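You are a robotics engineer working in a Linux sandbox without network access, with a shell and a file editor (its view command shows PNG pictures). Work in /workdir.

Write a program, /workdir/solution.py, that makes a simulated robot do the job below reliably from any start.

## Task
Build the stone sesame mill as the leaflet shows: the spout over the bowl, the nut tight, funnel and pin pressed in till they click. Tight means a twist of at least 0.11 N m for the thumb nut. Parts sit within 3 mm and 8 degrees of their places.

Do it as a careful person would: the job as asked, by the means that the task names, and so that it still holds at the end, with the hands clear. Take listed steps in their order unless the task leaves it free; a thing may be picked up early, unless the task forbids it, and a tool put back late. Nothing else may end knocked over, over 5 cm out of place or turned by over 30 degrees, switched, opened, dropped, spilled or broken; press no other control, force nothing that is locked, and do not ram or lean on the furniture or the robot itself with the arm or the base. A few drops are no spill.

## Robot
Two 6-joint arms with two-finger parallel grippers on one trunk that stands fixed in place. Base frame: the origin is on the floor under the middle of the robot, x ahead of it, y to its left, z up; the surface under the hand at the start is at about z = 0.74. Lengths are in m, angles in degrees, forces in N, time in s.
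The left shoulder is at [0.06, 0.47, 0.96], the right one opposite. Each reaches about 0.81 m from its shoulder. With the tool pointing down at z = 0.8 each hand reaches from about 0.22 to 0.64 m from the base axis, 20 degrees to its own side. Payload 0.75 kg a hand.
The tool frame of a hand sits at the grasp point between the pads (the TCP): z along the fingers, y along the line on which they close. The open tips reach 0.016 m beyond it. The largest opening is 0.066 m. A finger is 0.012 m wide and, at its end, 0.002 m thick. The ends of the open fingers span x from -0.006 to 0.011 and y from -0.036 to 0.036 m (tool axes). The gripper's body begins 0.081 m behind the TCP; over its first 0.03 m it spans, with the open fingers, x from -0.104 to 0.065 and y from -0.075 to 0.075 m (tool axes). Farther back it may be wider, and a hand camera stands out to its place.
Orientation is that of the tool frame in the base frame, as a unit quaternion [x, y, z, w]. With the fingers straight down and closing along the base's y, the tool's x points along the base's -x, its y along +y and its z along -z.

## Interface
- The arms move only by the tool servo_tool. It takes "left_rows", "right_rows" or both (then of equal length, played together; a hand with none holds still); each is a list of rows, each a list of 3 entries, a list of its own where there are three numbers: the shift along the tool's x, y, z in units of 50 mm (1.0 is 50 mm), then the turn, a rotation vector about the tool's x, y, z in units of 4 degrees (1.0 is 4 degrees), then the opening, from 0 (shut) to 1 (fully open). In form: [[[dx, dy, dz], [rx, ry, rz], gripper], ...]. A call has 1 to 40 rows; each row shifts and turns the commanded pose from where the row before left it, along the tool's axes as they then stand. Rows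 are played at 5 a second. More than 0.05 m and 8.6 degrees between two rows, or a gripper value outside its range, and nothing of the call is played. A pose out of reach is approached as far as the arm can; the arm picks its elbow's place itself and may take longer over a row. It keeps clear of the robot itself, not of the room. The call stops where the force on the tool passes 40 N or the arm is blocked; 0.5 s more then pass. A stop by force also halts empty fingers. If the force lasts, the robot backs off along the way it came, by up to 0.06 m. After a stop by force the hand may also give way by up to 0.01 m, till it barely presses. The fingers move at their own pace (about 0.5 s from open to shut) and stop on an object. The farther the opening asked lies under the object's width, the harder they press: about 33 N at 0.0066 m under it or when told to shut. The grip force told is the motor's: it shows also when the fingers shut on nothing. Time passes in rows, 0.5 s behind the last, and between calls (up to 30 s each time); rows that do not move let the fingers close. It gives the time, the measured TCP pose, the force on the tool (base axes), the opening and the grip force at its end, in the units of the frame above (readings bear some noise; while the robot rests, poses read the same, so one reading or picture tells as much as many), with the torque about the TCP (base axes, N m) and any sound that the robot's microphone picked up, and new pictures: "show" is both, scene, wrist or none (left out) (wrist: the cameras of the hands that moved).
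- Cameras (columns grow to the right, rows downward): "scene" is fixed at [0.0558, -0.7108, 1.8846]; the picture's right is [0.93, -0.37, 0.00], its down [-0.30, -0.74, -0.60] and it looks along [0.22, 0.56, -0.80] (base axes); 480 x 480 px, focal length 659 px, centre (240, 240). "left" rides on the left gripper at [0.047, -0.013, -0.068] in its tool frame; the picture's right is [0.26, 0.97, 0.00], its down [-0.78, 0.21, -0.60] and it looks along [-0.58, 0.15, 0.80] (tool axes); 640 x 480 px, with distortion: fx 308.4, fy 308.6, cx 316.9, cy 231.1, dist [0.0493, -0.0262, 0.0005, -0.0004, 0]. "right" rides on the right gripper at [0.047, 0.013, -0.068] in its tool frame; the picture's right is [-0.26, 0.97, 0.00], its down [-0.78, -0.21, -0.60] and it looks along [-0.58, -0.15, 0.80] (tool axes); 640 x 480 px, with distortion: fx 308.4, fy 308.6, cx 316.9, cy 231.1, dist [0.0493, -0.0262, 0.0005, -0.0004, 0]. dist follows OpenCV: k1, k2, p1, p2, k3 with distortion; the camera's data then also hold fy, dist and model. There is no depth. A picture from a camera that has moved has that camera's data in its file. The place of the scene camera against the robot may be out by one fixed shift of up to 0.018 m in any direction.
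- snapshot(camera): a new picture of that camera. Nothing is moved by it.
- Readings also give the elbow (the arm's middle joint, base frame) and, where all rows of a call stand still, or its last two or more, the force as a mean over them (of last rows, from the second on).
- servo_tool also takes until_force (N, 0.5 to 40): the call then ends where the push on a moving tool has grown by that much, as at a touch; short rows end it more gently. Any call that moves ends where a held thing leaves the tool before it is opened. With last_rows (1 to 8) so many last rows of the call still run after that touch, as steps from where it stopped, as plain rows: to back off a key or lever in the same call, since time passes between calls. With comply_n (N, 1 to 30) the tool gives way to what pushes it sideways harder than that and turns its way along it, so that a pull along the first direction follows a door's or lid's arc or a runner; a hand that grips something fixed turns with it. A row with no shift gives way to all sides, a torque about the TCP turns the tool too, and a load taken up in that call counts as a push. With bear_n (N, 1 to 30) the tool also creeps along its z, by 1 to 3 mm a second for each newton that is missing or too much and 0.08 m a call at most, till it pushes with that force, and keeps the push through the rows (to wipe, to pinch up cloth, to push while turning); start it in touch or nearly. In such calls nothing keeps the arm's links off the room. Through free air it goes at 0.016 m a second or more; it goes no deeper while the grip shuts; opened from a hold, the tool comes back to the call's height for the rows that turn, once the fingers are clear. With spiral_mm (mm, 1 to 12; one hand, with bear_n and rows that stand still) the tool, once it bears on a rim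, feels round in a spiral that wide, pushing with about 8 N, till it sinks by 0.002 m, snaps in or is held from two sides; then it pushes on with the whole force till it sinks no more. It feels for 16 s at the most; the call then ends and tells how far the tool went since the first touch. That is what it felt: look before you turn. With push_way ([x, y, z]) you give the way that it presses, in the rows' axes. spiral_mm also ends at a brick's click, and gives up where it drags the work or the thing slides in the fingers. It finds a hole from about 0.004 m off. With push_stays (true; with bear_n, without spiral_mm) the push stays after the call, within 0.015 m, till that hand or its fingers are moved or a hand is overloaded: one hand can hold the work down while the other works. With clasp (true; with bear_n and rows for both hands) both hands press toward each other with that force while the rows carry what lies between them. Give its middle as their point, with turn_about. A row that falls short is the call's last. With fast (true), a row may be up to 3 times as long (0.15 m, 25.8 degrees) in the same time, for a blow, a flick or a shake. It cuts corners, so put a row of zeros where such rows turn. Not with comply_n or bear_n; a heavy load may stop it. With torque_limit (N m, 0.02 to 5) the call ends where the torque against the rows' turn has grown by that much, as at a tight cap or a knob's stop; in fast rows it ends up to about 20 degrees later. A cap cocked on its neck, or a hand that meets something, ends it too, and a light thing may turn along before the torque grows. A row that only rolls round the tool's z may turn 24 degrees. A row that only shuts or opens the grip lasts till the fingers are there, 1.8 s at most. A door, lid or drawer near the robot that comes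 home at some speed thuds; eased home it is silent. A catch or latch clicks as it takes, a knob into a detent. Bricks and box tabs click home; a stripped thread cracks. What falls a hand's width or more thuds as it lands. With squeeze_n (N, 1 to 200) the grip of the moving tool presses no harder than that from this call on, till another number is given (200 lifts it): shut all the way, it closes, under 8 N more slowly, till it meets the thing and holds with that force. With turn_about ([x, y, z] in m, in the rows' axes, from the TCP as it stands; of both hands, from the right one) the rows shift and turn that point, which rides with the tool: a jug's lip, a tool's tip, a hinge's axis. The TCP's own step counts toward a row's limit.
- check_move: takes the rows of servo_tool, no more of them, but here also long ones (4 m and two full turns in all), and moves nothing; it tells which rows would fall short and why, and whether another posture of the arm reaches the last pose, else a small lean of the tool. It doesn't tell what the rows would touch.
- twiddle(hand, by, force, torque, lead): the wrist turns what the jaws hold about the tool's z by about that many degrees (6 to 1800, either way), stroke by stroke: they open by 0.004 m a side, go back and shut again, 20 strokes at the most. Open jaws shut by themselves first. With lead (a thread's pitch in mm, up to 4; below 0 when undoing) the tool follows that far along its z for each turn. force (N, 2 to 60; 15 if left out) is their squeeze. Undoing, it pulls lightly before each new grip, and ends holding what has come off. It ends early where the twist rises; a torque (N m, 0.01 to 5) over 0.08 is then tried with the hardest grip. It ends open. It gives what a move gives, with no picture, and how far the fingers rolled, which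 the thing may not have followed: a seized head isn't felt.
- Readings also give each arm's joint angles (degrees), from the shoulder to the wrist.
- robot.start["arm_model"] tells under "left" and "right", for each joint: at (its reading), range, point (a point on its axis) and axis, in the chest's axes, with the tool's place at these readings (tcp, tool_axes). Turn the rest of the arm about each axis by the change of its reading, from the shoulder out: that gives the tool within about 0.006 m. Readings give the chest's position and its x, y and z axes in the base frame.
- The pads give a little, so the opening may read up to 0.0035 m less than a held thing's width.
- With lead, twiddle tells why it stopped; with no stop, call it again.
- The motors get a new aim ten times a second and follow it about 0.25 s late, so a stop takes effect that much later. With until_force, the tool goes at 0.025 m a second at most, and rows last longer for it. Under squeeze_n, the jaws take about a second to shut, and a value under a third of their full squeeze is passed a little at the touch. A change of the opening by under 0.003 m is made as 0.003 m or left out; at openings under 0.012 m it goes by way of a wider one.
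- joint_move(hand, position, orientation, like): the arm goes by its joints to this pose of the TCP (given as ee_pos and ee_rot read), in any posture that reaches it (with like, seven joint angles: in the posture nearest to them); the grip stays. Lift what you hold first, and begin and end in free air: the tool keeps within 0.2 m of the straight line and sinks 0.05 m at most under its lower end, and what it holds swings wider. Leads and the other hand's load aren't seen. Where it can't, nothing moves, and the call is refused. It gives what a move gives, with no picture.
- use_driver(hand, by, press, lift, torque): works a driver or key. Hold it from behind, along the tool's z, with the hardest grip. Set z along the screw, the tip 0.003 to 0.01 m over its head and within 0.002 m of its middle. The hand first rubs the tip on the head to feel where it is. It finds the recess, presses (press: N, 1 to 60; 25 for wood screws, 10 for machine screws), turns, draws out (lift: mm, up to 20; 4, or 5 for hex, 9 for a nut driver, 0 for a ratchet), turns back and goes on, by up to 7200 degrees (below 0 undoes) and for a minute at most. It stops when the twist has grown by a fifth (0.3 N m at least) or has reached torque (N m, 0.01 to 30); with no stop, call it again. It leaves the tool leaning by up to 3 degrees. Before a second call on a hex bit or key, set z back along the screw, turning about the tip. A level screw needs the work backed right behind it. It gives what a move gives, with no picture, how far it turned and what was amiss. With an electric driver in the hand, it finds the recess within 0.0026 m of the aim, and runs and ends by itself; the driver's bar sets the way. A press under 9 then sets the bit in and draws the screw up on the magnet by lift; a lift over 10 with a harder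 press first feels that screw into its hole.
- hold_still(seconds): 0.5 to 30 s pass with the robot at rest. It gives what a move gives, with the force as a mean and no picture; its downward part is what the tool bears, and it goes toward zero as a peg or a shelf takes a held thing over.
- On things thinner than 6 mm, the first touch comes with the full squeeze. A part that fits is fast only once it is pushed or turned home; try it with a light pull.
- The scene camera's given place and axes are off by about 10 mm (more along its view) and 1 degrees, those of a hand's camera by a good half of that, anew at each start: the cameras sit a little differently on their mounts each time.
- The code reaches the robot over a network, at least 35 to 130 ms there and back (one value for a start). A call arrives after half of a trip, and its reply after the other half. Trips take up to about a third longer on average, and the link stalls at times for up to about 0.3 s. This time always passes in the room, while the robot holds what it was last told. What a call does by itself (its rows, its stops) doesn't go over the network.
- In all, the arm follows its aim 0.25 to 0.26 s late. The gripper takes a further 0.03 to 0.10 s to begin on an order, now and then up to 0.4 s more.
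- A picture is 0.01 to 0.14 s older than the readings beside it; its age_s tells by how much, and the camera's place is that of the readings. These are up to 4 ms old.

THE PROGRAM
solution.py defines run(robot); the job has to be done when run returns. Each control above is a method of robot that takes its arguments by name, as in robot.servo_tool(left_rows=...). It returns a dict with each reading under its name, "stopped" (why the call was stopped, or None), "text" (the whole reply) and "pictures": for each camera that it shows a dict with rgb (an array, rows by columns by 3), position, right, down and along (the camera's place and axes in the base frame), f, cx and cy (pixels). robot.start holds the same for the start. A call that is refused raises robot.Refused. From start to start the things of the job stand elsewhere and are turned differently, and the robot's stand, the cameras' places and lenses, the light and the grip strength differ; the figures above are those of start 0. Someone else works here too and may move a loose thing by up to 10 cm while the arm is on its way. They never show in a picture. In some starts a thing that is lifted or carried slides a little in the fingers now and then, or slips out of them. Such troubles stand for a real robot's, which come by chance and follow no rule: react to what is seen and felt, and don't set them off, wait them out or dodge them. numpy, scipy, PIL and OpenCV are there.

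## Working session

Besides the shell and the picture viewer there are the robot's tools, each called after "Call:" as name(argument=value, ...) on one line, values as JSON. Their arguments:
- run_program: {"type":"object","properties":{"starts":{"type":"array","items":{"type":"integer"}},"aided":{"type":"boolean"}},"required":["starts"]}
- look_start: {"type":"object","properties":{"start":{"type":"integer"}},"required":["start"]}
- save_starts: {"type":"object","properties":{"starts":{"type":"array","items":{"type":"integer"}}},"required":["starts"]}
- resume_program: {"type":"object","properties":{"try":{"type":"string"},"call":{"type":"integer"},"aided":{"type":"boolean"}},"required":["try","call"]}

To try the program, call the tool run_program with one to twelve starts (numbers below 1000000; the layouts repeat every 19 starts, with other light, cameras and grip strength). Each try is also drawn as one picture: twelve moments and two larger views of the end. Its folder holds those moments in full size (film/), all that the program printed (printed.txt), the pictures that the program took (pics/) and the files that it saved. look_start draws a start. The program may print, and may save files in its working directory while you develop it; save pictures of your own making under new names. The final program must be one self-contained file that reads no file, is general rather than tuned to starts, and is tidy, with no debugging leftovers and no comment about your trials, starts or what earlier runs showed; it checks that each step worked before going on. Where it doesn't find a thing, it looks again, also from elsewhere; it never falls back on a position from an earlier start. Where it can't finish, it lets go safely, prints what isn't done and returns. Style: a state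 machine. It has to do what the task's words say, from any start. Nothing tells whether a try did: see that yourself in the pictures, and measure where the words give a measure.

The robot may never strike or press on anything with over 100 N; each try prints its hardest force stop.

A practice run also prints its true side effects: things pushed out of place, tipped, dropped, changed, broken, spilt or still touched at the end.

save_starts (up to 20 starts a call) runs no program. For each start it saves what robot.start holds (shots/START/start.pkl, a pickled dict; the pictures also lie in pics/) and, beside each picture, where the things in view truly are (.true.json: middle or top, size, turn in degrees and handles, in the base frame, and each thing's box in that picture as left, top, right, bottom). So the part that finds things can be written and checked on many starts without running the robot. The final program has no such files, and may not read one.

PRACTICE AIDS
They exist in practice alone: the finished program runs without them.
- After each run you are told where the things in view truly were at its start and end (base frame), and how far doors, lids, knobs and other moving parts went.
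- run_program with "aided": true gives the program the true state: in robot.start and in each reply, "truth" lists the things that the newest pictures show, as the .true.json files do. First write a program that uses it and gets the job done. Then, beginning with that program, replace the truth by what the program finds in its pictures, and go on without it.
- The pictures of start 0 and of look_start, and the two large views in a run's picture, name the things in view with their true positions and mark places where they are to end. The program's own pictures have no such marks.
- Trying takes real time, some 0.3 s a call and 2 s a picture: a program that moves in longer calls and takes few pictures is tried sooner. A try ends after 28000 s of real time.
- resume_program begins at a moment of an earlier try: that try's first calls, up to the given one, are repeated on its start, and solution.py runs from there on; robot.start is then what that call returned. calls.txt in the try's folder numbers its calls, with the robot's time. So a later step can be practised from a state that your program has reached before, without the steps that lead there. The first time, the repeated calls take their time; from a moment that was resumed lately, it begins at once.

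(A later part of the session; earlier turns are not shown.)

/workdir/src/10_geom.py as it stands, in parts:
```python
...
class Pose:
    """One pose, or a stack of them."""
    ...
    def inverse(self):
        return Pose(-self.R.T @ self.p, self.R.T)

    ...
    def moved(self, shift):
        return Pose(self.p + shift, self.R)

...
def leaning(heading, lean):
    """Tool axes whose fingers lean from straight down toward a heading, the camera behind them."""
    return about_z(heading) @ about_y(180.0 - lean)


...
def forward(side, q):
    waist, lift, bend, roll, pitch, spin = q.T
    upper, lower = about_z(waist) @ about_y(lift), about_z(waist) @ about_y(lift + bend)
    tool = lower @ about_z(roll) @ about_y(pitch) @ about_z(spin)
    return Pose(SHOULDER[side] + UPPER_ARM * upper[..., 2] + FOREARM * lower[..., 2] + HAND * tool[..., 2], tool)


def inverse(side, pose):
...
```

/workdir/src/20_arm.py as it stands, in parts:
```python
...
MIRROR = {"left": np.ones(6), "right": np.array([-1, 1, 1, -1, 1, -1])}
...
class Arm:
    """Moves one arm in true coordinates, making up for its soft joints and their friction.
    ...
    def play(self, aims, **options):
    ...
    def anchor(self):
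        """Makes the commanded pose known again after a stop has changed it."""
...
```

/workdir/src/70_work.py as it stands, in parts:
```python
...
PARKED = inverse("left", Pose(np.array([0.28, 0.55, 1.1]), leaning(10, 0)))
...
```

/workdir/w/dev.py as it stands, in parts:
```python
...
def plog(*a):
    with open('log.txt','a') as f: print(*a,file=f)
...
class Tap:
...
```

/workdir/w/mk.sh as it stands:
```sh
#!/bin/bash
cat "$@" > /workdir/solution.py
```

```bash
cd /workdir; cat runs/014_start9/log.txt | cut -c1-220
```

```text
   refit base sup 0.46 n 724 moved [ 0.1 -0.6 -0.4] [-0.4  0.1 -0.1]
survey done 0.19483956056669427 97.69559073448181 53
bowl 5.96 right lean 9.999999999999975
   inspect sup 0.68 moved [-0.1 -0.2  0.7] tilt 0.35098454704928633
bowl 5.96 right lean 9.999999999999975
    hover lag [-2.1  0.3 -3.4] dq [ 0.12  0.82  0.04 -0.08 -0.08 -0.11] sag [ 0.04 -0.77 -0.43  0.03  0.16  0.19] F [-7.8, -0.4, 1.6] w 66.0 n 59
    30 lag [ 1.1 -0.8  1. ] dq [-0.13 -0.11 -0.19 -0.15  0.2   0.21] sag [ 0.04 -0.77 -0.43  0.03  0.16  0.19] F [2.8, 0.3, 5.0] w 66.0 n 60
    settled lag [-0.5  0.4 -0.9] dq [ 0.18  0.23 -0.02 -0.14 -0.02  0.21] sag [-0.01 -0.88 -0.13  0.36 -0.06 -0.26] F [2.7, -1.4, 3.4] w 66.0 n 62
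   refit bowl sup 0.66 n 205 moved [-0.3  0.2  0. ] [ 0.2  0.2 -0. ]
    0.015 lag [-0.6  0.4  1.2] dq [ 0.07 -0.36  0.14 -0.    0.15 -0.03] sag [-0.01 -0.88 -0.13  0.36 -0.06 -0.26] F [3.0, 0.6, 5.5] w 66.0 n 64
    0.005 lag [-0.6  0.2 -0.4] dq [-0.09 -0.06  0.27  0.43 -0.36 -0.34] sag [-0.09 -0.52 -0.28  0.36 -0.2  -0.24] F [0.4, -0.1, 4.7] w 66.0 n 65
    0 lag [-0.6  0.5  0.1] dq [ 0.13  0.11 -0.19 -0.21  0.5   0.2 ] sag [-0.   -0.46 -0.55 -0.07  0.15  0.1 ] F [-7.0, 1.0, 4.5] w 66.0 n 66
    settled lag [-0.5 -0.1 -1.7] dq [ 0.22  0.43 -0.1  -0.51 -0.11  0.68] sag [-0.37 -0.85 -0.02  0.55 -0.12 -0.49] F [-0.4, -0.4, 2.7] w 66.0 n 77
   refit bowl sup 0.56 n 234 moved [-0.1  0.2 -0.1] [ 0.2  0.  -0. ]
    shut lag [-0.7  0.3 -1.7] dq [ 0.26  0.46 -0.12 -0.43 -0.02  0.76] sag [-0.37 -0.85 -0.02  0.55 -0.12 -0.49] F [0.0, 0.6, 2.7] w 54.1 n 79
   finger force 16.5
    lifted lag [-0.6 -0.6  0.8] dq [-0.33 -0.41  0.34  0.32 -0.19 -0.5 ] sag [-0.37 -0.85 -0.02  0.55 -0.12 -0.49] F [-1.6, -0.5, -9.7] w 54.1 n 80
   in hand sup 0.49 [ 8.5 -1.1 34. ] moved [ 0.4  0.8 -0. ] [-0.2  0.   0. ] sd [0.08 0.07 0.13 0.29 0.17 0.98]
    over lag [-3.5 -1.5 -7.1] dq [ 0.06  0.39  0.56  0.33 -0.04 -0.02] sag [-0.1  -0.83 -0.92 -0.1   0.12  0.03] F [-12.5, -14.9, -0.4] w 54.0 n 82
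    settled lag [ 0.2  0.2 -1.8] dq [ 0.08  0.43 -0.48 -0.26  0.33  0.29] sag [-0.19 -1.46 -0.44  0.15 -0.22 -0.26] F [9.4, 10.8, -5.6] w 54.0 n 84
   in hand sup 0.62 [ 8.8 -0.3 34. ] moved [ 0.2  0.  -0.1] [-0.   0.1  0. ] sd [0.07 0.06 0.12 0.26 0.14 0.98]
    entry+10 lag [1.8 1.8 2.4] dq [-0.07  0.02 -0.5   0.16 -0.01 -0.38] sag [-0.19 -1.46 -0.44  0.15 -0.22 -0.26] F [0.5, 0.1, 4.6] w 54.0 n 86
    settled lag [-0.3 -0.  -1. ] dq [ 0.04  0.34 -0.5  -0.03  0.57  0.12] sag [-0.14 -1.64  0.19  0.03 -0.66  0.05] F [2.9, 2.6, -4.1] w 54.0 n 98
    entry+3 lag [0.  3.1 2.8] dq [ 0.17  0.06 -0.68  0.13  0.31  0.13] sag [-0.2  -1.54  0.39 -0.1  -0.53 -0.23] F [-12.5, -15.0, 1.3] w 54.0 n 110
    h 6.0 lag [ 0.6 -2.2  0.1] dq [-0.22 -0.37  0.7   0.06 -0.44 -0.43] sag [-0.2  -1.54  0.39 -0.1  -0.53 -0.23] F [3.6, 4.3, 3.1] w 54.0 n 111
    h -0.1 lag [ 0.2 -1.   1.9] dq [-0.09 -0.46  0.53  0.02 -0.29 -0.24] sag [-0.2  -1.54  0.39 -0.1  -0.53 -0.23] F [-8.0, -8.8, 3.1] w 54.0 n 112
    h -1.2 lag [1.3 0.  3.8] dq [-0.12 -0.59  0.45  0.05 -0.48 -0.22] sag [-0.2  -1.54  0.39 -0.1  -0.53 -0.23] F [-2.4, -2.4, 3.3] w 54.0 n 113
    h -1.4 lag [1.2 0.2 3.6] dq [-0.01 -0.42  0.15 -0.25 -0.14 -0.12] sag [-0.2  -1.54  0.39 -0.1  -0.53 -0.23] F [-11.7, -12.6, 3.7] w 54.0 n 114
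    h -1.4 lag [1.3 0.2 3.6] dq [-0.01 -0.41  0.12 -0.25 -0.13 -0.11] sag [-0.2  -1.54  0.39 -0.1  -0.53 -0.23] F [-9.5, -10.8, 3.8] w 54.0 n 115
    eased lag [ 0.4 -0.3 -0.3] dq [ 0.   -0.04  0.17 -0.18 -0.24 -0.04] sag [-0.2  -1.54  0.39 -0.1  -0.53 -0.23] F [-1.2, -1.0, 2.8] w 54.0 n 116
    open lag [-0.1  0.2 -0.4] dq [ 0.01 -0.03  0.14  0.02 -0.22 -0.03] sag [-0.2  -1.54  0.39 -0.1  -0.53 -0.23] F [-1.3, -1.9, 1.3] w 66.0 n 117
   refit bowl sup 0.64 n 281 moved [ 0.2  0.3 -0.8] [ 0.2 -0.1  0. ]
   refit base sup 0.51 n 147 moved [ 0.3 -0.  -0.2] [ 0. -0.  0.]
   TRUTH base [0.453, 0.017, 0.826] -83.0 0 | sesame bowl [109.  -1.  39.] yaw -172 tilt 0
time 171.19693565368652 124
catch pan 5.887999962747097 left lean 27.999999999999996
   inspect sup 0.51 moved [ 0.2 -0.3 -0.3] tilt 0.8979133039786251
catch pan 5.887999962747097 left lean 27.999999999999996
    hover lag [-1.8  0.  -3.2] dq [-0.14  0.57  0.01  0.25 -0.1  -0.55] sag [ 0.16 -1.1  -0.13 -0.2   0.15  0.36] F [-7.0, -0.2, 3.0] w 53.0 n 129
    30 lag [-0.6 -0.5  1.6] dq [-0.06 -0.45  0.3  -0.26 -0.08  0.32] sag [ 0.16 -1.1  -0.13 -0.2   0.15  0.36] F [3.1, 0.8, 4.6] w 53.0 n 130
    settled lag [-0.6 -0.5  1.6] dq [-0.06 -0.45  0.3  -0.26 -0.08  0.32] sag [ 0.22 -0.65 -0.43  0.07  0.24  0.03] F [3.1, 0.8, 4.6] w 53.0 n 130
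   refit catch pan sup 0.39 n 117 moved [ 0.2 -0.9 -0.6] [ 0.3  0.2 -0.2]
    0.015 lag [-0.8  0.2 -0.4] dq [ 0.05  0.14 -0.1   0.35  0.28 -0.17] sag [ 0.22 -0.65 -0.43  0.07  0.24  0.03] F [-6.7, 1.4, 4.9] w 53.0 n 132
    0.005 lag [ 0.9 -0.2  0.2] dq [-0.11 -0.09  0.02 -0.17 -0.31 -0.29] sag [ 0.17 -0.79 -0.34 -0.28 -0.05  0.2 ] F [0.2, 1.2, 5.0] w 53.0 n 133
    0 lag [-0.1  1.3 -0.2] dq [ 0.38  0.14 -0.07  0.07  0.33  0.69] sag [ 0.28 -0.7  -0.36 -0.11  0.26  0.49] F [-7.2, 1.3, 5.2] w 53.0 n 134
    settled lag [-0.6 -0.2 -0.4] dq [-0.07  0.04  0.09 -0.06 -0.08 -0.02] sag [ 0.2  -0.89 -0.17 -0.47  0.19  0.43] F [-7.4, 0.3, 2.6] w 53.0 n 142
   refit catch pan sup 0.53 n 87 moved [-0.3 -0.2  0.4] [-0.1 -0.1 -0. ]
    shut lag [ 0.4  0.1 -0.4] dq [ 0.07  0.13 -0.09 -0.1   0.04  0.23] sag [ 0.2  -0.89 -0.17 -0.47  0.19  0.43] F [-4.1, 0.4, 4.2] w 39.0 n 144
   finger force 29.9
    lifted lag [ 0.8 -2.1  2.2] dq [-0.05 -0.13 -0.21 -0.45  0.56 -0.54] sag [ 0.2  -0.89 -0.17 -0.47  0.19  0.43] F [-0.8, 0.6, -11.1] w 39.0 n 145
   in hand sup 0.60 [ 7.8  0.7 23.6] moved [ 0.3 -0.5 -0.3] [-0.1  0.3  0.4] sd [0.07 0.08 0.08 0.37 0.08 0.66]
    over lag [ 0.2  1.4 -4.3] dq [ 0.25  0.13  0.65 -0.55 -0.47  0.79] sag [ 0.   -0.89 -0.61  0.54  0.1   0.18] F [-11.5, 9.1, -3.7] w 39.0 n 147
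    settled lag [ 0.4 -0.2  0.1] dq [ 0.08  0.07 -0.07 -0.23 -0.01  0.23] sag [-0.08 -1.15 -0.62  0.81  0.14 -0.08] F [-0.4, 0.3, -8.6] w 39.0 n 149
   in hand sup 0.54 [ 8.1  0.2 23.3] moved [-0.2 -0.3  0.4] [ 0.  -0.1 -0.3] sd [0.08 0.07 0.09 0.36 0.09 0.65]
    entry+10 lag [ 1.4 -0.6  5.4] dq [ 0.05 -0.19 -0.64  0.09  0.42 -0.05] sag [-0.08 -1.15 -0.62  0.81  0.14 -0.08] F [2.1, -0.4, 4.1] w 39.0 n 151
    settled lag [ 0.4 -0.1  1. ] dq [-0.02 -0.06 -0.09  0.15 -0.01 -0.19] sag [ 0.05 -0.96 -0.44  0.72  0.27 -0.  ] F [-3.6, 2.2, -0.1] w 39.0 n 159
   refit catch pan sup 0.35 n 431 moved [ 0.7  4.  -1.9] [ 0.4 -1.1 -0.3]
   refit base sup 0.52 n 148 moved [ 0.1  0.4 -0.5] [ 0.  -0.1  0. ]
   expected off [  0.8   0.1 117. ]
    entry+3 lag [-0.7 -0.7  0.4] dq [-0.02  0.01 -0.04 -0.26  0.09  0.4 ] sag [ 0.12 -1.5   0.09  0.51 -0.11  0.16] F [-12.2, 8.0, -3.2] w 39.0 n 176
    h 106.5 lag [ 0.7 -1.3  5.1] dq [-0.01 -0.23 -0.5  -0.07  0.29 -0.21] sag [ 0.12 -1.5   0.09  0.51 -0.11  0.16] F [1.7, -0.8, 2.6] w 39.0 n 177
    h 103.3 lag [ 0.5 -0.5  4.8] dq [-0.01 -0.28 -0.41  0.13  0.4  -0.56] sag [ 0.12 -1.5   0.09  0.51 -0.11  0.16] F [2.5, -1.4, 2.8] w 39.0 n 178
    h 98.6 lag [-0.3  0.6  3.4] dq [ 0.01 -0.37 -0.03  0.18  0.27 -0.3 ] sag [ 0.12 -1.5   0.09  0.51 -0.11  0.16] F [1.2, -1.0, 3.0] w 39.0 n 179
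    h 94.0 lag [-0.1  0.1  3.4] dq [-0.02 -0.4   0.05  0.08  0.05 -0.24] sag [ 0.12 -1.5   0.09  0.51 -0.11  0.16] F [1.5, -0.7, 3.1] w 39.0 n 180
    h 90.3 lag [-0.9  0.5  4.2] dq [ 0.01 -0.64  0.37 -0.14 -0.06  0.16] sag [ 0.12 -1.5   0.09  0.51 -0.11  0.16] F [2.1, -0.4, 3.5] w 39.0 n 181
    h 87.2 lag [-0.8  0.5  4.9] dq [ 0.04 -0.66  0.25 -0.15  0.13 -0.04] sag [ 0.12 -1.5   0.09  0.51 -0.11  0.16] F [2.0, -2.3, 2.7] w 39.0 n 182
    h 83.7 lag [-0.8  0.4  4.5] dq [ 0.   -0.65  0.3  -0.09  0.01  0.09] sag [ 0.12 -1.5   0.09  0.51 -0.11  0.16] F [1.9, -0.4, 3.0] w 39.0 n 183
    h 79.8 lag [-0.7  0.4  4.1] dq [ 0.04 -0.58  0.29 -0.22  0.02  0.23] sag [ 0.12 -1.5   0.09  0.51 -0.11  0.16] F [1.8, -0.9, 3.3] w 39.0 n 184
    h 75.7 lag [-0.4 -0.5  3.8] dq [ 0.   -0.38 -0.   -0.2   0.14  0.17] sag [ 0.12 -1.5   0.09  0.51 -0.11  0.16] F [2.0, -0.2, 2.6] w 39.0 n 185
    h 71.6 lag [-0.7 -0.5  3.9] dq [-0.01 -0.36 -0.09 -0.16  0.34  0.08] sag [ 0.12 -1.5   0.09  0.51 -0.11  0.16] F [2.5, -1.8, 2.5] w 39.0 n 186
    h 67.4 lag [-0.6 -0.   3.8] dq [ 0.01 -0.44  0.07 -0.14  0.21  0.15] sag [ 0.12 -1.5   0.09  0.51 -0.11  0.16] F [3.2, -2.4, 1.5] w 39.0 n 187
    h 64.4 lag [ 0.1 -0.4  4.9] dq [-0.01 -0.47 -0.1   0.04  0.22 -0.18] sag [ 0.12 -1.5   0.09  0.51 -0.11  0.16] F [1.9, -1.4, 2.3] w 39.0 n 188
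    h 61.0 lag [-0.2 -0.4  4.6] dq [-0.04 -0.52  0.06 -0.01  0.06 -0.14] sag [ 0.12 -1.5   0.09  0.51 -0.11  0.16] F [3.1, -1.0, 3.2] w 39.0 n 189
    h 56.5 lag [-0.7  0.2  3.5] dq [-0.03 -0.61  0.48 -0.12 -0.31  0.1 ] sag [ 0.12 -1.5   0.09  0.51 -0.11  0.16] F [1.2, -1.7, 3.1] w 39.0 n 190
    h 52.6 lag [ 0.6 -0.3  4.1] dq [-0.01 -0.5   0.16  0.01 -0.26 -0.24] sag [ 0.12 -1.5   0.09  0.51 -0.11  0.16] F [-4.7, 4.0, 1.4] w 39.0 n 191
    h 47.3 lag [0.1 0.3 2.7] dq [ 0.07 -0.43  0.32 -0.28 -0.21  0.6 ] sag [ 0.12 -1.5   0.09  0.51 -0.11  0.16] F [0.8, -0.7, 3.0] w 39.0 n 192
    h 42.4 lag [-0.3 -0.7  3. ] dq [-0.05 -0.44  0.31 -0.28 -0.33  0.05] sag [ 0.12 -1.5   0.09  0.51 -0.11  0.16] F [-5.4, 4.2, 0.8] w 39.0 n 193
    h 39.3 lag [ 0.6 -0.7  4.9] dq [ 0.01 -0.53  0.1  -0.2  -0.16  0.01] sag [ 0.12 -1.5   0.09  0.51 -0.11  0.16] F [-2.3, 3.1, 2.8] w 39.0 n 194
    h 36.8 lag [ 0.1 -0.5  5.5] dq [ 0.01 -0.72  0.36 -0.35 -0.29  0.16] sag [ 0.12 -1.5   0.09  0.51 -0.11  0.16] F [2.0, -1.8, 2.7] w 39.0 n 195
    h 33.0 lag [ 0.4 -1.   4.2] dq [-0.07 -0.4  -0.05  0.07 -0.02  0.  ] sag [ 0.12 -1.5   0.09  0.51 -0.11  0.16] F [-4.9, 3.1, 0.7] w 39.0 n 196
    h 29.1 lag [ 0.4 -0.6  4.1] dq [-0.02 -0.44  0.04 -0.03 -0.03  0.21] sag [ 0.12 -1.5   0.09  0.51 -0.11  0.16] F [1.6, -1.7, 2.3] w 39.0 n 197
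    h 25.5 lag [ 0.2 -1.   4.3] dq [-0.04 -0.42 -0.03 -0.06  0.05  0.01] sag [ 0.12 -1.5   0.09  0.51 -0.11  0.16] F [1.3, -0.2, 2.9] w 39.0 n 198
    h 22.1 lag [-0.1 -1.   4.6] dq [-0.04 -0.59  0.28 -0.34 -0.25  0.31] sag [ 0.12 -1.5   0.09  0.51 -0.11  0.16] F [3.1, -1.7, 3.1] w 39.0 n 199
    h 19.0 lag [ 0.2 -0.9  4.9] dq [-0.14 -0.65  0.27  0.18 -0.37 -0.16] sag [ 0.12 -1.5   0.09  0.51 -0.11  0.16] F [-2.5, 2.7, 1.5] w 39.0 n 200
    h 16.7 lag [ 0.2 -1.6  5.7] dq [-0.23 -0.64  0.05  0.45 -0.22 -0.52] sag [ 0.12 -1.5   0.09  0.51 -0.11  0.16] F [-2.5, 2.4, 3.3] w 39.0 n 201
    h 11.8 lag [ 0.  -0.8  3.1] dq [-0.13 -0.36  0.02  0.3  -0.07 -0.36] sag [ 0.12 -1.5   0.09  0.51 -0.11  0.16] F [-1.9, 1.0, 2.3] w 39.0 n 202
    h 6.6 lag [-0.1 -1.1  2.7] dq [-0.15 -0.23 -0.16  0.36  0.13 -0.75] sag [ 0.12 -1.5   0.09  0.51 -0.11  0.16] F [-2.3, 0.5, 2.3] w 39.0 n 203
    h 2.0 lag [ 0.2 -1.1  3.4] dq [-0.1  -0.29 -0.17  0.24  0.14 -0.5 ] sag [ 0.12 -1.5   0.09  0.51 -0.11  0.16] F [1.0, -0.8, 2.4] w 39.0 n 204
    h -0.9 lag [ 0.2 -1.3  4.1] dq [-0.11 -0.4  -0.04  0.09 -0.01 -0.3 ] sag [ 0.12 -1.5   0.09  0.51 -0.11  0.16] F [0.9, -1.3, 3.8] w 39.0 n 205
    h -1.0 lag [ 0.3 -1.2  4. ] dq [-0.07 -0.36 -0.12  0.07  0.13 -0.38] sag [ 0.12 -1.5   0.09  0.51 -0.11  0.16] F [0.7, -0.6, 4.4] w 39.0 n 206
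    h -1.1 lag [ 0.3 -1.2  3.9] dq [-0.05 -0.35 -0.09 -0.06  0.11 -0.32] sag [ 0.12 -1.5   0.09  0.51 -0.11  0.16] F [0.5, -1.0, 4.3] w 39.0 n 207
    eased lag [-0.4 -0.9  0.5] dq [-0.24 -0.08 -0.02  0.59 -0.18 -0.49] sag [ 0.12 -1.5   0.09  0.51 -0.11  0.16] F [7.4, -9.0, -8.1] w 39.0 n 208
    open lag [-0.6  2.7 -0.3] dq [-0.03 -0.27  0.33  1.05  0.08 -0.24] sag [ 0.12 -1.5   0.09  0.51 -0.11  0.16] F [11.1, -10.2, -4.3] w 53.0 n 209
   refit catch pan sup 0.52 n 396 moved [-0.4  0.2 -0.7] [-0.3  0.1 -0.3]
   refit base sup 0.38 n 92 moved [-0.2  0.   0.2] [-0.   0.1  0.2]
   TRUTH base [0.453, 0.017, 0.826] -83.0 0 | catch pan [13. -0. 74.] yaw -1 tilt 0
time 265.2609398365021 216
furrowed stone 5.96 left lean 9.999999999999975
   inspect sup 0.36 moved [ 0.7 -0.6 -1.1] tilt 9.612288736603757
furrowed stone 5.96 left lean 9.999999999999975
    hover lag [ 0.3 -1.2 -0.6] dq [-0.13 -0.19  0.4  -0.02 -0.6   0.13] sag [ 0.07 -1.   -0.57 -0.1   0.22 -0.3 ] F [-13.5, 1.1, 0.4] w 43.0 n 221
    30 lag [-1.  -0.4 -0.2] dq [-0.09 -0.02  0.14  0.06  0.09 -0.36] sag [ 0.07 -1.   -0.57 -0.1   0.22 -0.3 ] F [-9.7, 0.4, 1.9] w 43.0 n 222
    settled lag [ 0.4 -0.5  0.5] dq [ 0.06 -0.   -0.13 -0.26  0.04 -0.11] sag [ 0.1  -0.98 -0.59  0.1   0.08  0.17] F [-16.9, 2.5, 1.3] w 43.0 n 223
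   refit furrowed stone sup 0.49 n 130 moved [-0.1 -0.3  0.1] [-0.2  0.1  0.1]
    0.015 lag [0.3 0.8 0.5] dq [ 0.13  0.03 -0.15 -0.07  0.15  0.31] sag [ 0.1  -0.98 -0.59  0.1   0.08  0.17] F [3.9, -1.2, 3.8] w 43.0 n 225
    0.005 lag [ 0.7  0.  -0. ] dq [-0.    0.02 -0.07  0.04 -0.12  0.15] sag [-0.03 -1.01 -0.43  0.17 -0.07 -0.13] F [2.3, 0.0, 4.2] w 43.0 n 226
    0 lag [-0.4  0.   1.4] dq [-0.05 -0.44  0.53  0.12 -0.36  0.05] sag [-0.02 -1.02 -0.36  0.14  0.05 -0.29] F [3.9, -0.3, 4.3] w 43.0 n 227
    settled lag [ 0.4  0.5 -0.4] dq [ 0.1   0.22 -0.33 -0.1   0.23 -0.29] sag [-0.07 -0.74 -1.02  0.18  0.27  0.14] F [-17.2, 1.6, 1.2] w 43.0 n 230
   refit furrowed stone sup 0.41 n 124 moved [ 0.6 -0.   0.1] [-0.1 -0.   0.1]
    shut lag [ 0.5  0.5 -0.4] dq [ 0.06  0.24 -0.37  0.02  0.25 -0.04] sag [-0.07 -0.74 -1.02  0.18  0.27  0.14] F [-6.2, -0.2, 3.0] w 31.3 n 232
   finger force 30.3
    lifted lag [-0.5 -1.  -5. ] dq [-0.15  1.12 -0.94  0.04  0.75  0.05] sag [-0.07 -0.74 -1.02  0.18  0.27  0.14] F [2.8, -0.3, -13.7] w 31.3 n 233
   in hand sup 0.53 [ 9.2 -0.  43.9] moved [ 0.2 -0.1 -0. ] [-0.1  0.4 -0.3] sd [0.05 0.05 0.07 0.2  0.14 0.63]
    over lag [ 1.  -3.6 11.9] dq [ 0.1  -0.85 -0.47 -0.85 -0.63  0.19] sag [-0.03 -1.01  0.39  0.99  0.15 -0.1 ] F [1.8, -0.8, 0.5] w 31.3 n 236
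    settled lag [-0.7 -0.6 -0. ] dq [-0.04  0.23 -0.41 -0.14  0.41  0.1 ] sag [ 0.07 -2.4   0.76  1.   -0.82 -0.07] F [15.8, -15.0, -4.3] w 31.3 n 241
   in hand sup 0.47 [ 9.4 -0.2 43.9] moved [-0. -0.  0.] [ 0.1 -0.3 -0.2] sd [0.06 0.05 0.08 0.18 0.16 0.67]
    entry+10 lag [1.5 0.9 1.2] dq [ 0.1  -0.37  0.46  0.2  -0.57  0.22] sag [ 0.07 -2.4   0.76  1.   -0.82 -0.07] F [17.5, -16.1, -4.3] w 31.3 n 243
    settled lag [ 1.  -1.7  3.3] dq [-0.05 -0.   -0.57  0.01 -0.02 -0.24] sag [ 0.18 -1.85  0.4   0.76 -0.09  0.32] F [20.3, -19.4, -2.3] w 31.3 n 256
   refit furrowed stone sup 0.32 n 202 moved [ 0.4  0.2 -1.6] [ 0.3 -0.3 -0. ]
   refit base sup 0.42 n 76 moved [ 0.1  0.2 -0.3] [ 0.  -0.1 -0.1]
   expected off [  2.7   0.7 105.3]
    entry+3 lag [-1.3  0.1 -1.4] dq [-0.03  0.03  0.2  -0.18  0.09  0.47] sag [ 0.1  -1.54 -0.32  0.8   0.07 -0.24] F [-0.7, 1.0, -10.5] w 31.3 n 273
    h 86.5 lag [ 0.9 -0.6  0.8] dq [-0.03  0.1  -0.33  0.15  0.02 -0.05] sag [ 0.1  -1.54 -0.32  0.8   0.07 -0.24] F [17.6, -16.7, -3.1] w 31.3 n 274
    h 81.9 lag [ 1.1 -1.2  3.5] dq [-0.03  0.12 -0.85  0.09  0.42 -0.24] sag [ 0.1  -1.54 -0.32  0.8   0.07 -0.24] F [16.9, -15.2, -2.1] w 31.3 n 275
    h 79.8 lag [ 1.1 -1.7  5.9] dq [-0.08 -0.13 -0.84  0.11  0.34 -0.33] sag [ 0.1  -1.54 -0.32  0.8   0.07 -0.24] F [15.2, -15.0, -1.6] w 31.3 n 276
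    h 79.2 lag [ 1.7 -3.2  7.4] dq [ 0.03 -0.02 -1.25 -0.39  0.35 -0.11] sag [ 0.1  -1.54 -0.32  0.8   0.07 -0.24] F [9.5, -10.2, 5.5] w 31.3 n 277
    h 74.5 lag [ 2.  -1.6  7.3] dq [ 0.06  0.04 -1.42 -0.06  0.85 -0.26] sag [ 0.1  -1.54 -0.32  0.8   0.07 -0.24] F [0.6, -0.8, -0.2] w 31.3 n 278
    h 70.5 lag [ 1.2 -0.9  4. ] dq [ 0.04 -0.08 -0.59 -0.06  0.23 -0.27] sag [ 0.1  -1.54 -0.32  0.8   0.07 -0.24] F [3.7, -3.2, 0.1] w 31.3 n 279
    h 66.2 lag [ 0.9 -0.6  3.7] dq [ 0.04 -0.11 -0.49 -0.04  0.25 -0.36] sag [ 0.1  -1.54 -0.32  0.8   0.07 -0.24] F [-2.6, 2.4, -2.4] w 31.3 n 280
    h 64.6 lag [ 1.6 -1.3  6.4] dq [ 0.04 -0.22 -0.77 -0.03  0.34 -0.23] sag [ 0.1  -1.54 -0.32  0.8   0.07 -0.24] F [-1.4, 0.6, -0.7] w 31.3 n 281
    h 63.6 lag [ 1.9 -1.7  7. ] dq [ 0.03 -0.1  -1.1  -0.03  0.57 -0.19] sag [ 0.1  -1.54 -0.32  0.8   0.07 -0.24] F [2.1, -0.7, 0.6] w 31.3 n 282
    h 62.0 lag [ 1.8 -1.5  6.4] dq [ 0.03 -0.04 -1.1  -0.02  0.61 -0.21] sag [ 0.1  -1.54 -0.32  0.8   0.07 -0.24] F [-0.3, 1.1, 0.0] w 31.3 n 283
    h 60.9 lag [ 1.8 -1.4  6.9] dq [ 0.04 -0.07 -1.15 -0.02  0.69 -0.21] sag [ 0.1  -1.54 -0.32  0.8   0.07 -0.24] F [1.9, -1.0, 1.3] w 31.3 n 284
    h 57.4 lag [ 1.6 -0.9  4.4] dq [ 0.06  0.12 -1.04 -0.    0.69 -0.08] sag [ 0.1  -1.54 -0.32  0.8   0.07 -0.24] F [1.7, -1.1, -0.4] w 31.3 n 285
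    h 54.2 lag [ 1.6 -1.   4.8] dq [ 0.05  0.03 -0.94  0.02  0.58  0.06] sag [ 0.1  -1.54 -0.32  0.8   0.07 -0.24] F [3.6, -2.6, -0.5] w 31.3 n 286
    h 52.5 lag [ 1.8 -0.9  6.3] dq [ 0.06 -0.11 -0.97  0.03  0.65  0.02] sag [ 0.1  -1.54 -0.32  0.8   0.07 -0.24] F [2.8, -1.5, 0.6] w 31.3 n 287
    h 49.7 lag [ 1.1 -0.5  5.2] dq [ 0.04 -0.19 -0.64  0.04  0.48 -0.03] sag [ 0.1  -1.54 -0.32  0.8   0.07 -0.24] F [2.8, -3.6, 0.2] w 31.3 n 288
    h 46.5 lag [ 1.3 -0.4  4.8] dq [ 0.05 -0.26 -0.41  0.06  0.23  0.02] sag [ 0.1  -1.54 -0.32  0.8   0.07 -0.24] F [3.9, -3.2, 0.1] w 31.3 n 289
    h 45.1 lag [ 1.4 -0.4  6.6] dq [ 0.05 -0.41 -0.48  0.09  0.33 -0.03] sag [ 0.1  -1.54 -0.32  0.8   0.07 -0.24] F [1.7, -0.7, 0.6] w 31.3 n 290
    h 42.8 lag [ 0.8 -0.3  5.7] dq [ 0.01 -0.5  -0.15  0.08  0.1   0.12] sag [ 0.1  -1.54 -0.32  0.8   0.07 -0.24] F [2.8, -2.5, 0.2] w 31.3 n 291
    h 39.9 lag [ 1.3 -0.   5.1] dq [ 0.09 -0.46 -0.1   0.02 -0.   -0.19] sag [ 0.1  -1.54 -0.32  0.8   0.07 -0.24] F [3.0, -2.5, -0.1] w 31.3 n 292
    h 37.6 lag [ 1.4 -0.1  5.7] dq [ 0.08 -0.55 -0.05  0.04 -0.07 -0.26] sag [ 0.1  -1.54 -0.32  0.8   0.07 -0.24] F [2.7, -1.4, 1.7] w 31.3 n 293
    h 36.8 lag [ 1.5 -0.1  7.2] dq [ 0.08 -0.61 -0.23  0.05  0.17 -0.3 ] sag [ 0.1  -1.54 -0.32  0.8   0.07 -0.24] F [-0.4, 1.0, 1.1] w 31.3 n 294
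    h 33.5 lag [ 1.2 -0.2  8.7] dq [ 0.11 -0.72 -0.29 -0.12  0.34 -0.37] sag [ 0.1  -1.54 -0.32  0.8   0.07 -0.24] F [1.9, -1.1, 4.0] w 31.3 n 295
    h 33.3 lag [ 1.1 -0.2  7.8] dq [ 0.1  -0.7  -0.17 -0.13  0.2  -0.15] sag [ 0.1  -1.54 -0.32  0.8   0.07 -0.24] F [-3.4, 3.6, 1.6] w 31.3 n 296
    h 32.0 lag [ 0.8 -0.3 10.7] dq [ 0.08 -0.88 -0.41 -0.1   0.61 -0.14] sag [ 0.1  -1.54 -0.32  0.8   0.07 -0.24] F [-3.5, 3.7, 5.3] w 31.3 n 297
    h 31.8 lag [ 0.7 -0.3  7.8] dq [ 0.07 -0.74 -0.08 -0.12  0.15  0.02] sag [ 0.1  -1.54 -0.32  0.8   0.07 -0.24] F [1.3, 1.4, 3.9] w 31.3 n 298
    h 28.4 lag [ 0.7 -0.5  8.6] dq [ 0.05 -0.62 -0.5  -0.08  0.63 -0.12] sag [ 0.1  -1.54 -0.32  0.8   0.07 -0.24] F [-2.0, 1.7, 0.8] w 31.3 n 299
    h 28.1 lag [ 0.7 -0.5  7.7] dq [ 0.05 -0.57 -0.4  -0.08  0.49 -0.12] sag [ 0.1  -1.54 -0.32  0.8   0.07 -0.24] F [-1.3, 3.1, 1.9] w 31.3 n 300
    h 23.3 lag [ 0.7 -0.5  7.2] dq [ 0.05 -0.55 -0.35 -0.08  0.43 -0.08] sag [ 0.1  -1.54 -0.32  0.8   0.07 -0.24] F [0.0, 0.2, 1.9] w 31.3 n 301
    h 23.0 lag [ 0.7 -0.5  7.7] dq [ 0.04 -0.66 -0.24 -0.08  0.32 -0.07] sag [ 0.1  -1.54 -0.32  0.8   0.07 -0.24] F [-0.5, 0.9, 2.7] w 31.3 n 302
    h 18.1 lag [ 0.9 -0.7  7.1] dq [ 0.03 -0.5  -0.43 -0.03  0.45 -0.11] sag [ 0.1  -1.54 -0.32  0.8   0.07 -0.24] F [0.8, -1.0, 1.6] w 31.3 n 303
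    h 16.0 lag [ 0.5 -0.5  5.9] dq [ 0.01 -0.46 -0.27 -0.03  0.35  0.09] sag [ 0.1  -1.54 -0.32  0.8   0.07 -0.24] F [-1.5, 1.4, 0.2] w 31.3 n 304
    h 15.3 lag [ 0.8 -0.5  7.2] dq [-0.   -0.49 -0.48  0.09  0.58 -0.18] sag [ 0.1  -1.54 -0.32  0.8   0.07 -0.24] F [-4.1, 4.4, 0.1] w 31.3 n 305
    h 14.8 lag [ 1.  -0.7 11.5] dq [-0.   -0.69 -0.96  0.13  1.25 -0.19] sag [ 0.1  -1.54 -0.32  0.8   0.07 -0.24] F [-0.4, 1.8, 6.8] w 31.3 n 306
    eased lag [-0.5  1.  -0.7] dq [-0.26  0.14 -0.23  0.95  0.51 -0.45] sag [ 0.1  -1.54 -0.32  0.8   0.07 -0.24] F [-5.4, 4.2, -10.9] w 31.3 n 307
    open lag [0.5 1.2 1.5] dq [-0.17  0.07 -0.52  0.94  0.78 -0.33] sag [ 0.1  -1.54 -0.32  0.8   0.07 -0.24] F [-0.7, 0.2, -7.0] w 43.3 n 308
   refit furrowed stone sup 0.44 n 236 moved [-0.2  0.3  1. ] [-0.   0.3  0.1]
   refit base sup 0.46 n 66 moved [-0.   0.1  0.3] [ 0.   0.1 -0. ]
   TRUTH base [0.453, 0.017, 0.826] -83.0 0 | furrowed millstone [-0.  0. 98.] yaw 0 tilt 0
time 385.3489968776703 315
```

```bash
cd /workdir; grep -v "^    h " runs/014_start8/log.txt | cut -c1-250 | sed 's/sag \[[^]]*\]//; s/dq \[[^]]*\]//' | tail -42; cat > w/e5.py <<'E'
def run(robot):
    robot=Tap(robot); A=Arm(robot,'left'); B=Arm(robot,'right'); B.play([PARKED*MIRROR['right']])
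    q0=inverse('left',Pose(np.array([.45,0.05,1.0]),leaning(-40,35))); A.play([q0]*3)
    def rec(tag):
        r=A.reply; plog(tag,np.array(r['left_joint angles'])[[0,1,3,4,5,6]],'pos',((np.array(r['left_ee_pos'])-forward('left',A.aim).p)*1e3).round(1),'dq',(A.q-A.aim).round(2))
    for k in range(3): A.play([A.aim]); rec('zero')
    for k in range(12): A.play([A.aim+[0,0,0,0,0,.1]]); rec('roll')
    for k in range(14): A.play([inverse('left',forward('left',A.aim).moved([0,0.0003,0]))]); rec('y.3')
    q0=A.aim; q1=inverse('left',forward('left',q0).moved([0,0,0.03]))
    for k in range(6): A.play([q1]); A.play([q0]); rec('back')
    for k in range(5): A.play([q1]); A.play([q0]*5); rec('back5')
    for k in range(5): A.play([q1]); A.anchor(); A.aim=q0; A.anchor(); rec('jm')
E
w/mk.sh src/*.py w/dev.py w/e5.py
```

```text
    entry+10 lag [ -0.3   0.7 -23.9]   F [26.9, -27.9, -3.4] w 31.7 n 253
   call 254 servo_tool stopped: stopped in row 2 (left hand): the force on the tool passed its limit at 40 N (the readings are from after the stop); the commanded pose is now the measured one ['stops so far: 4, the hardest at 40 N', 'stopped in row 2
   call 255 servo_tool stopped: None ['stops so far: 4, the hardest at 40 N']
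    settled lag [-0.1  0.1 -0.3]   F [-1.9, 2.2, -3.9] w 31.7 n 255
   call 256 servo_tool stopped: None ['stops so far: 4, the hardest at 40 N']
   call 258 servo_tool stopped: None ['stops so far: 4, the hardest at 40 N']
   call 260 servo_tool stopped: None ['stops so far: 4, the hardest at 40 N']
   refit furrowed stone sup 0.28 n 244 moved [ 0.8 -0.2 -1.2] [-2.  -0.5 -0. ]
   refit base sup 0.37 n 29 moved [-0.4  0.2  0.1] [ 0. -0. -0.]
   expected off [-2.3 -2.7 75.7]
   call 261 servo_tool stopped: None ['stops so far: 4, the hardest at 40 N']
   call 262 servo_tool stopped: stopped in row 2 (left hand): the force on the tool passed its limit at 40 N (the readings are from after the stop); the commanded pose is now the measured one ['stops so far: 5, the hardest at 40 N', 'stopped in row 2
   call 263 servo_tool stopped: None ['stops so far: 5, the hardest at 40 N']
   call 264 servo_tool stopped: None ['stops so far: 5, the hardest at 40 N']
   call 265 servo_tool stopped: None ['stops so far: 5, the hardest at 40 N']
   call 266 servo_tool stopped: None ['stops so far: 5, the hardest at 40 N']
   call 267 servo_tool stopped: None ['stops so far: 5, the hardest at 40 N']
   call 268 servo_tool stopped: None ['stops so far: 5, the hardest at 40 N']
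   call 269 servo_tool stopped: None ['stops so far: 5, the hardest at 40 N']
   call 270 servo_tool stopped: stopped in row 2 (left hand): the force on the tool passed its limit at 40 N (the readings are from after the stop); the commanded pose is now the measured one ['stops so far: 6, the hardest at 40 N', 'stopped in row 2
   call 271 servo_tool stopped: None ['stops so far: 6, the hardest at 40 N']
    entry+3 lag [-0.  -0.2 -0.2]   F [-2.5, 2.5, -3.9] w 31.3 n 271
   call 272 servo_tool stopped: None ['stops so far: 6, the hardest at 40 N']
   call 273 servo_tool stopped: None ['stops so far: 6, the hardest at 40 N']
   call 274 servo_tool stopped: None ['stops so far: 6, the hardest at 40 N']
   call 275 servo_tool stopped: None ['stops so far: 6, the hardest at 40 N']
   call 276 servo_tool stopped: None ['stops so far: 6, the hardest at 40 N']
   call 277 servo_tool stopped: None ['stops so far: 6, the hardest at 40 N']
   call 278 servo_tool stopped: None ['stops so far: 6, the hardest at 40 N']
   call 279 servo_tool stopped: None ['stops so far: 6, the hardest at 40 N']
    eased lag [ -1.2   3.9 -12.7]   F [-7.2, 6.6, -7.5] w 31.3 n 279
   call 280 servo_tool stopped: None ['stops so far: 6, the hardest at 40 N']
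    open lag [ -2.1   4.2 -13.5]   F [-6.1, 6.1, -1.3] w 43.6 n 280
   call 281 servo_tool stopped: None ['stops so far: 6, the hardest at 40 N']
   call 282 joint_move stopped: None ['stops so far: 6, the hardest at 40 N']
   call 283 servo_tool stopped: None ['stops so far: 6, the hardest at 40 N']
   call 285 servo_tool stopped: None ['stops so far: 6, the hardest at 40 N']
   refit furrowed stone sup 0.42 n 257 moved [-0.4  2.7  0.6] [ 0.2  0.2 -0.3]
   refit base sup 0.41 n 55 moved [-0.6  3.   0.1] [0.1 0.1 0.6]
   call 287 servo_tool stopped: None ['stops so far: 6, the hardest at 40 N']
   TRUTH base [0.461, -0.028, 0.826] 168.0 0 | furrowed millstone [-1. -0. 98.] yaw -1 tilt 0
time 400.32867527008057 288
```

Call:
run_program(starts=[9], aided=true)

```text
start 9: the program ran to its end; ended at 60 s after 68 calls; force stops 0; side effects: none; picture: runs/015_start9/film.png
truly, at the start (base frame, m): mill base middle [0.453, 0.017, 0.826], turned -83.0 degrees; sesame bowl middle [0.292, -0.456, 0.757], turned -136.0 degrees; catch pan middle [0.347, 0.329, 0.756], turned -93.0 degrees; furrowed millstone middle [0.542, 0.427, 0.766], turned 142.0 degrees; runner stone middle [0.472, 0.249, 0.769], turned -93.0 degrees; brass collar middle [0.35, -0.351, 0.754], turned 80.0 degrees; wooden grip middle [0.399, -0.327, 0.771], turned 13.0 degrees; thumb nut middle [0.296, -0.355, 0.756], turned 123.0 degrees; copper funnel middle [0.517, -0.158, 0.76], turned -93.0 degrees; handle pin middle [0.389, -0.247, 0.756], turned 90.0 degrees; millstone board middle [0.399, 0.315, 0.744], turned -93.0 degrees; mill fittings board middle [0.405, -0.265, 0.751], turned -90.0 degrees
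truly, at the end (base frame, m): mill base middle [0.453, 0.017, 0.826], turned -83.0 degrees; sesame bowl middle [0.292, -0.456, 0.757], turned -136.0 degrees; catch pan middle [0.347, 0.329, 0.756], turned -93.0 degrees; furrowed millstone middle [0.542, 0.427, 0.766], turned 142.0 degrees; runner stone middle [0.472, 0.249, 0.769], turned -93.0 degrees; brass collar middle [0.35, -0.351, 0.754], turned 80.0 degrees; wooden grip middle [0.399, -0.327, 0.771], turned 13.0 degrees; thumb nut middle [0.296, -0.355, 0.756], turned 123.0 degrees; copper funnel middle [0.517, -0.158, 0.76], turned -93.0 degrees; handle pin middle [0.389, -0.247, 0.756], turned 90.0 degrees; sesame mill leaflet middle [0.716, -0.045, 0.873], turned -94.0 degrees; millstone board middle [0.399, 0.315, 0.744], turned -93.0 degrees; blue tea bowl middle [0.373, -0.688, 0.763], turned -90.0 degrees; mill fittings board middle [0.405, -0.265, 0.751], turned -90.0 degrees
```

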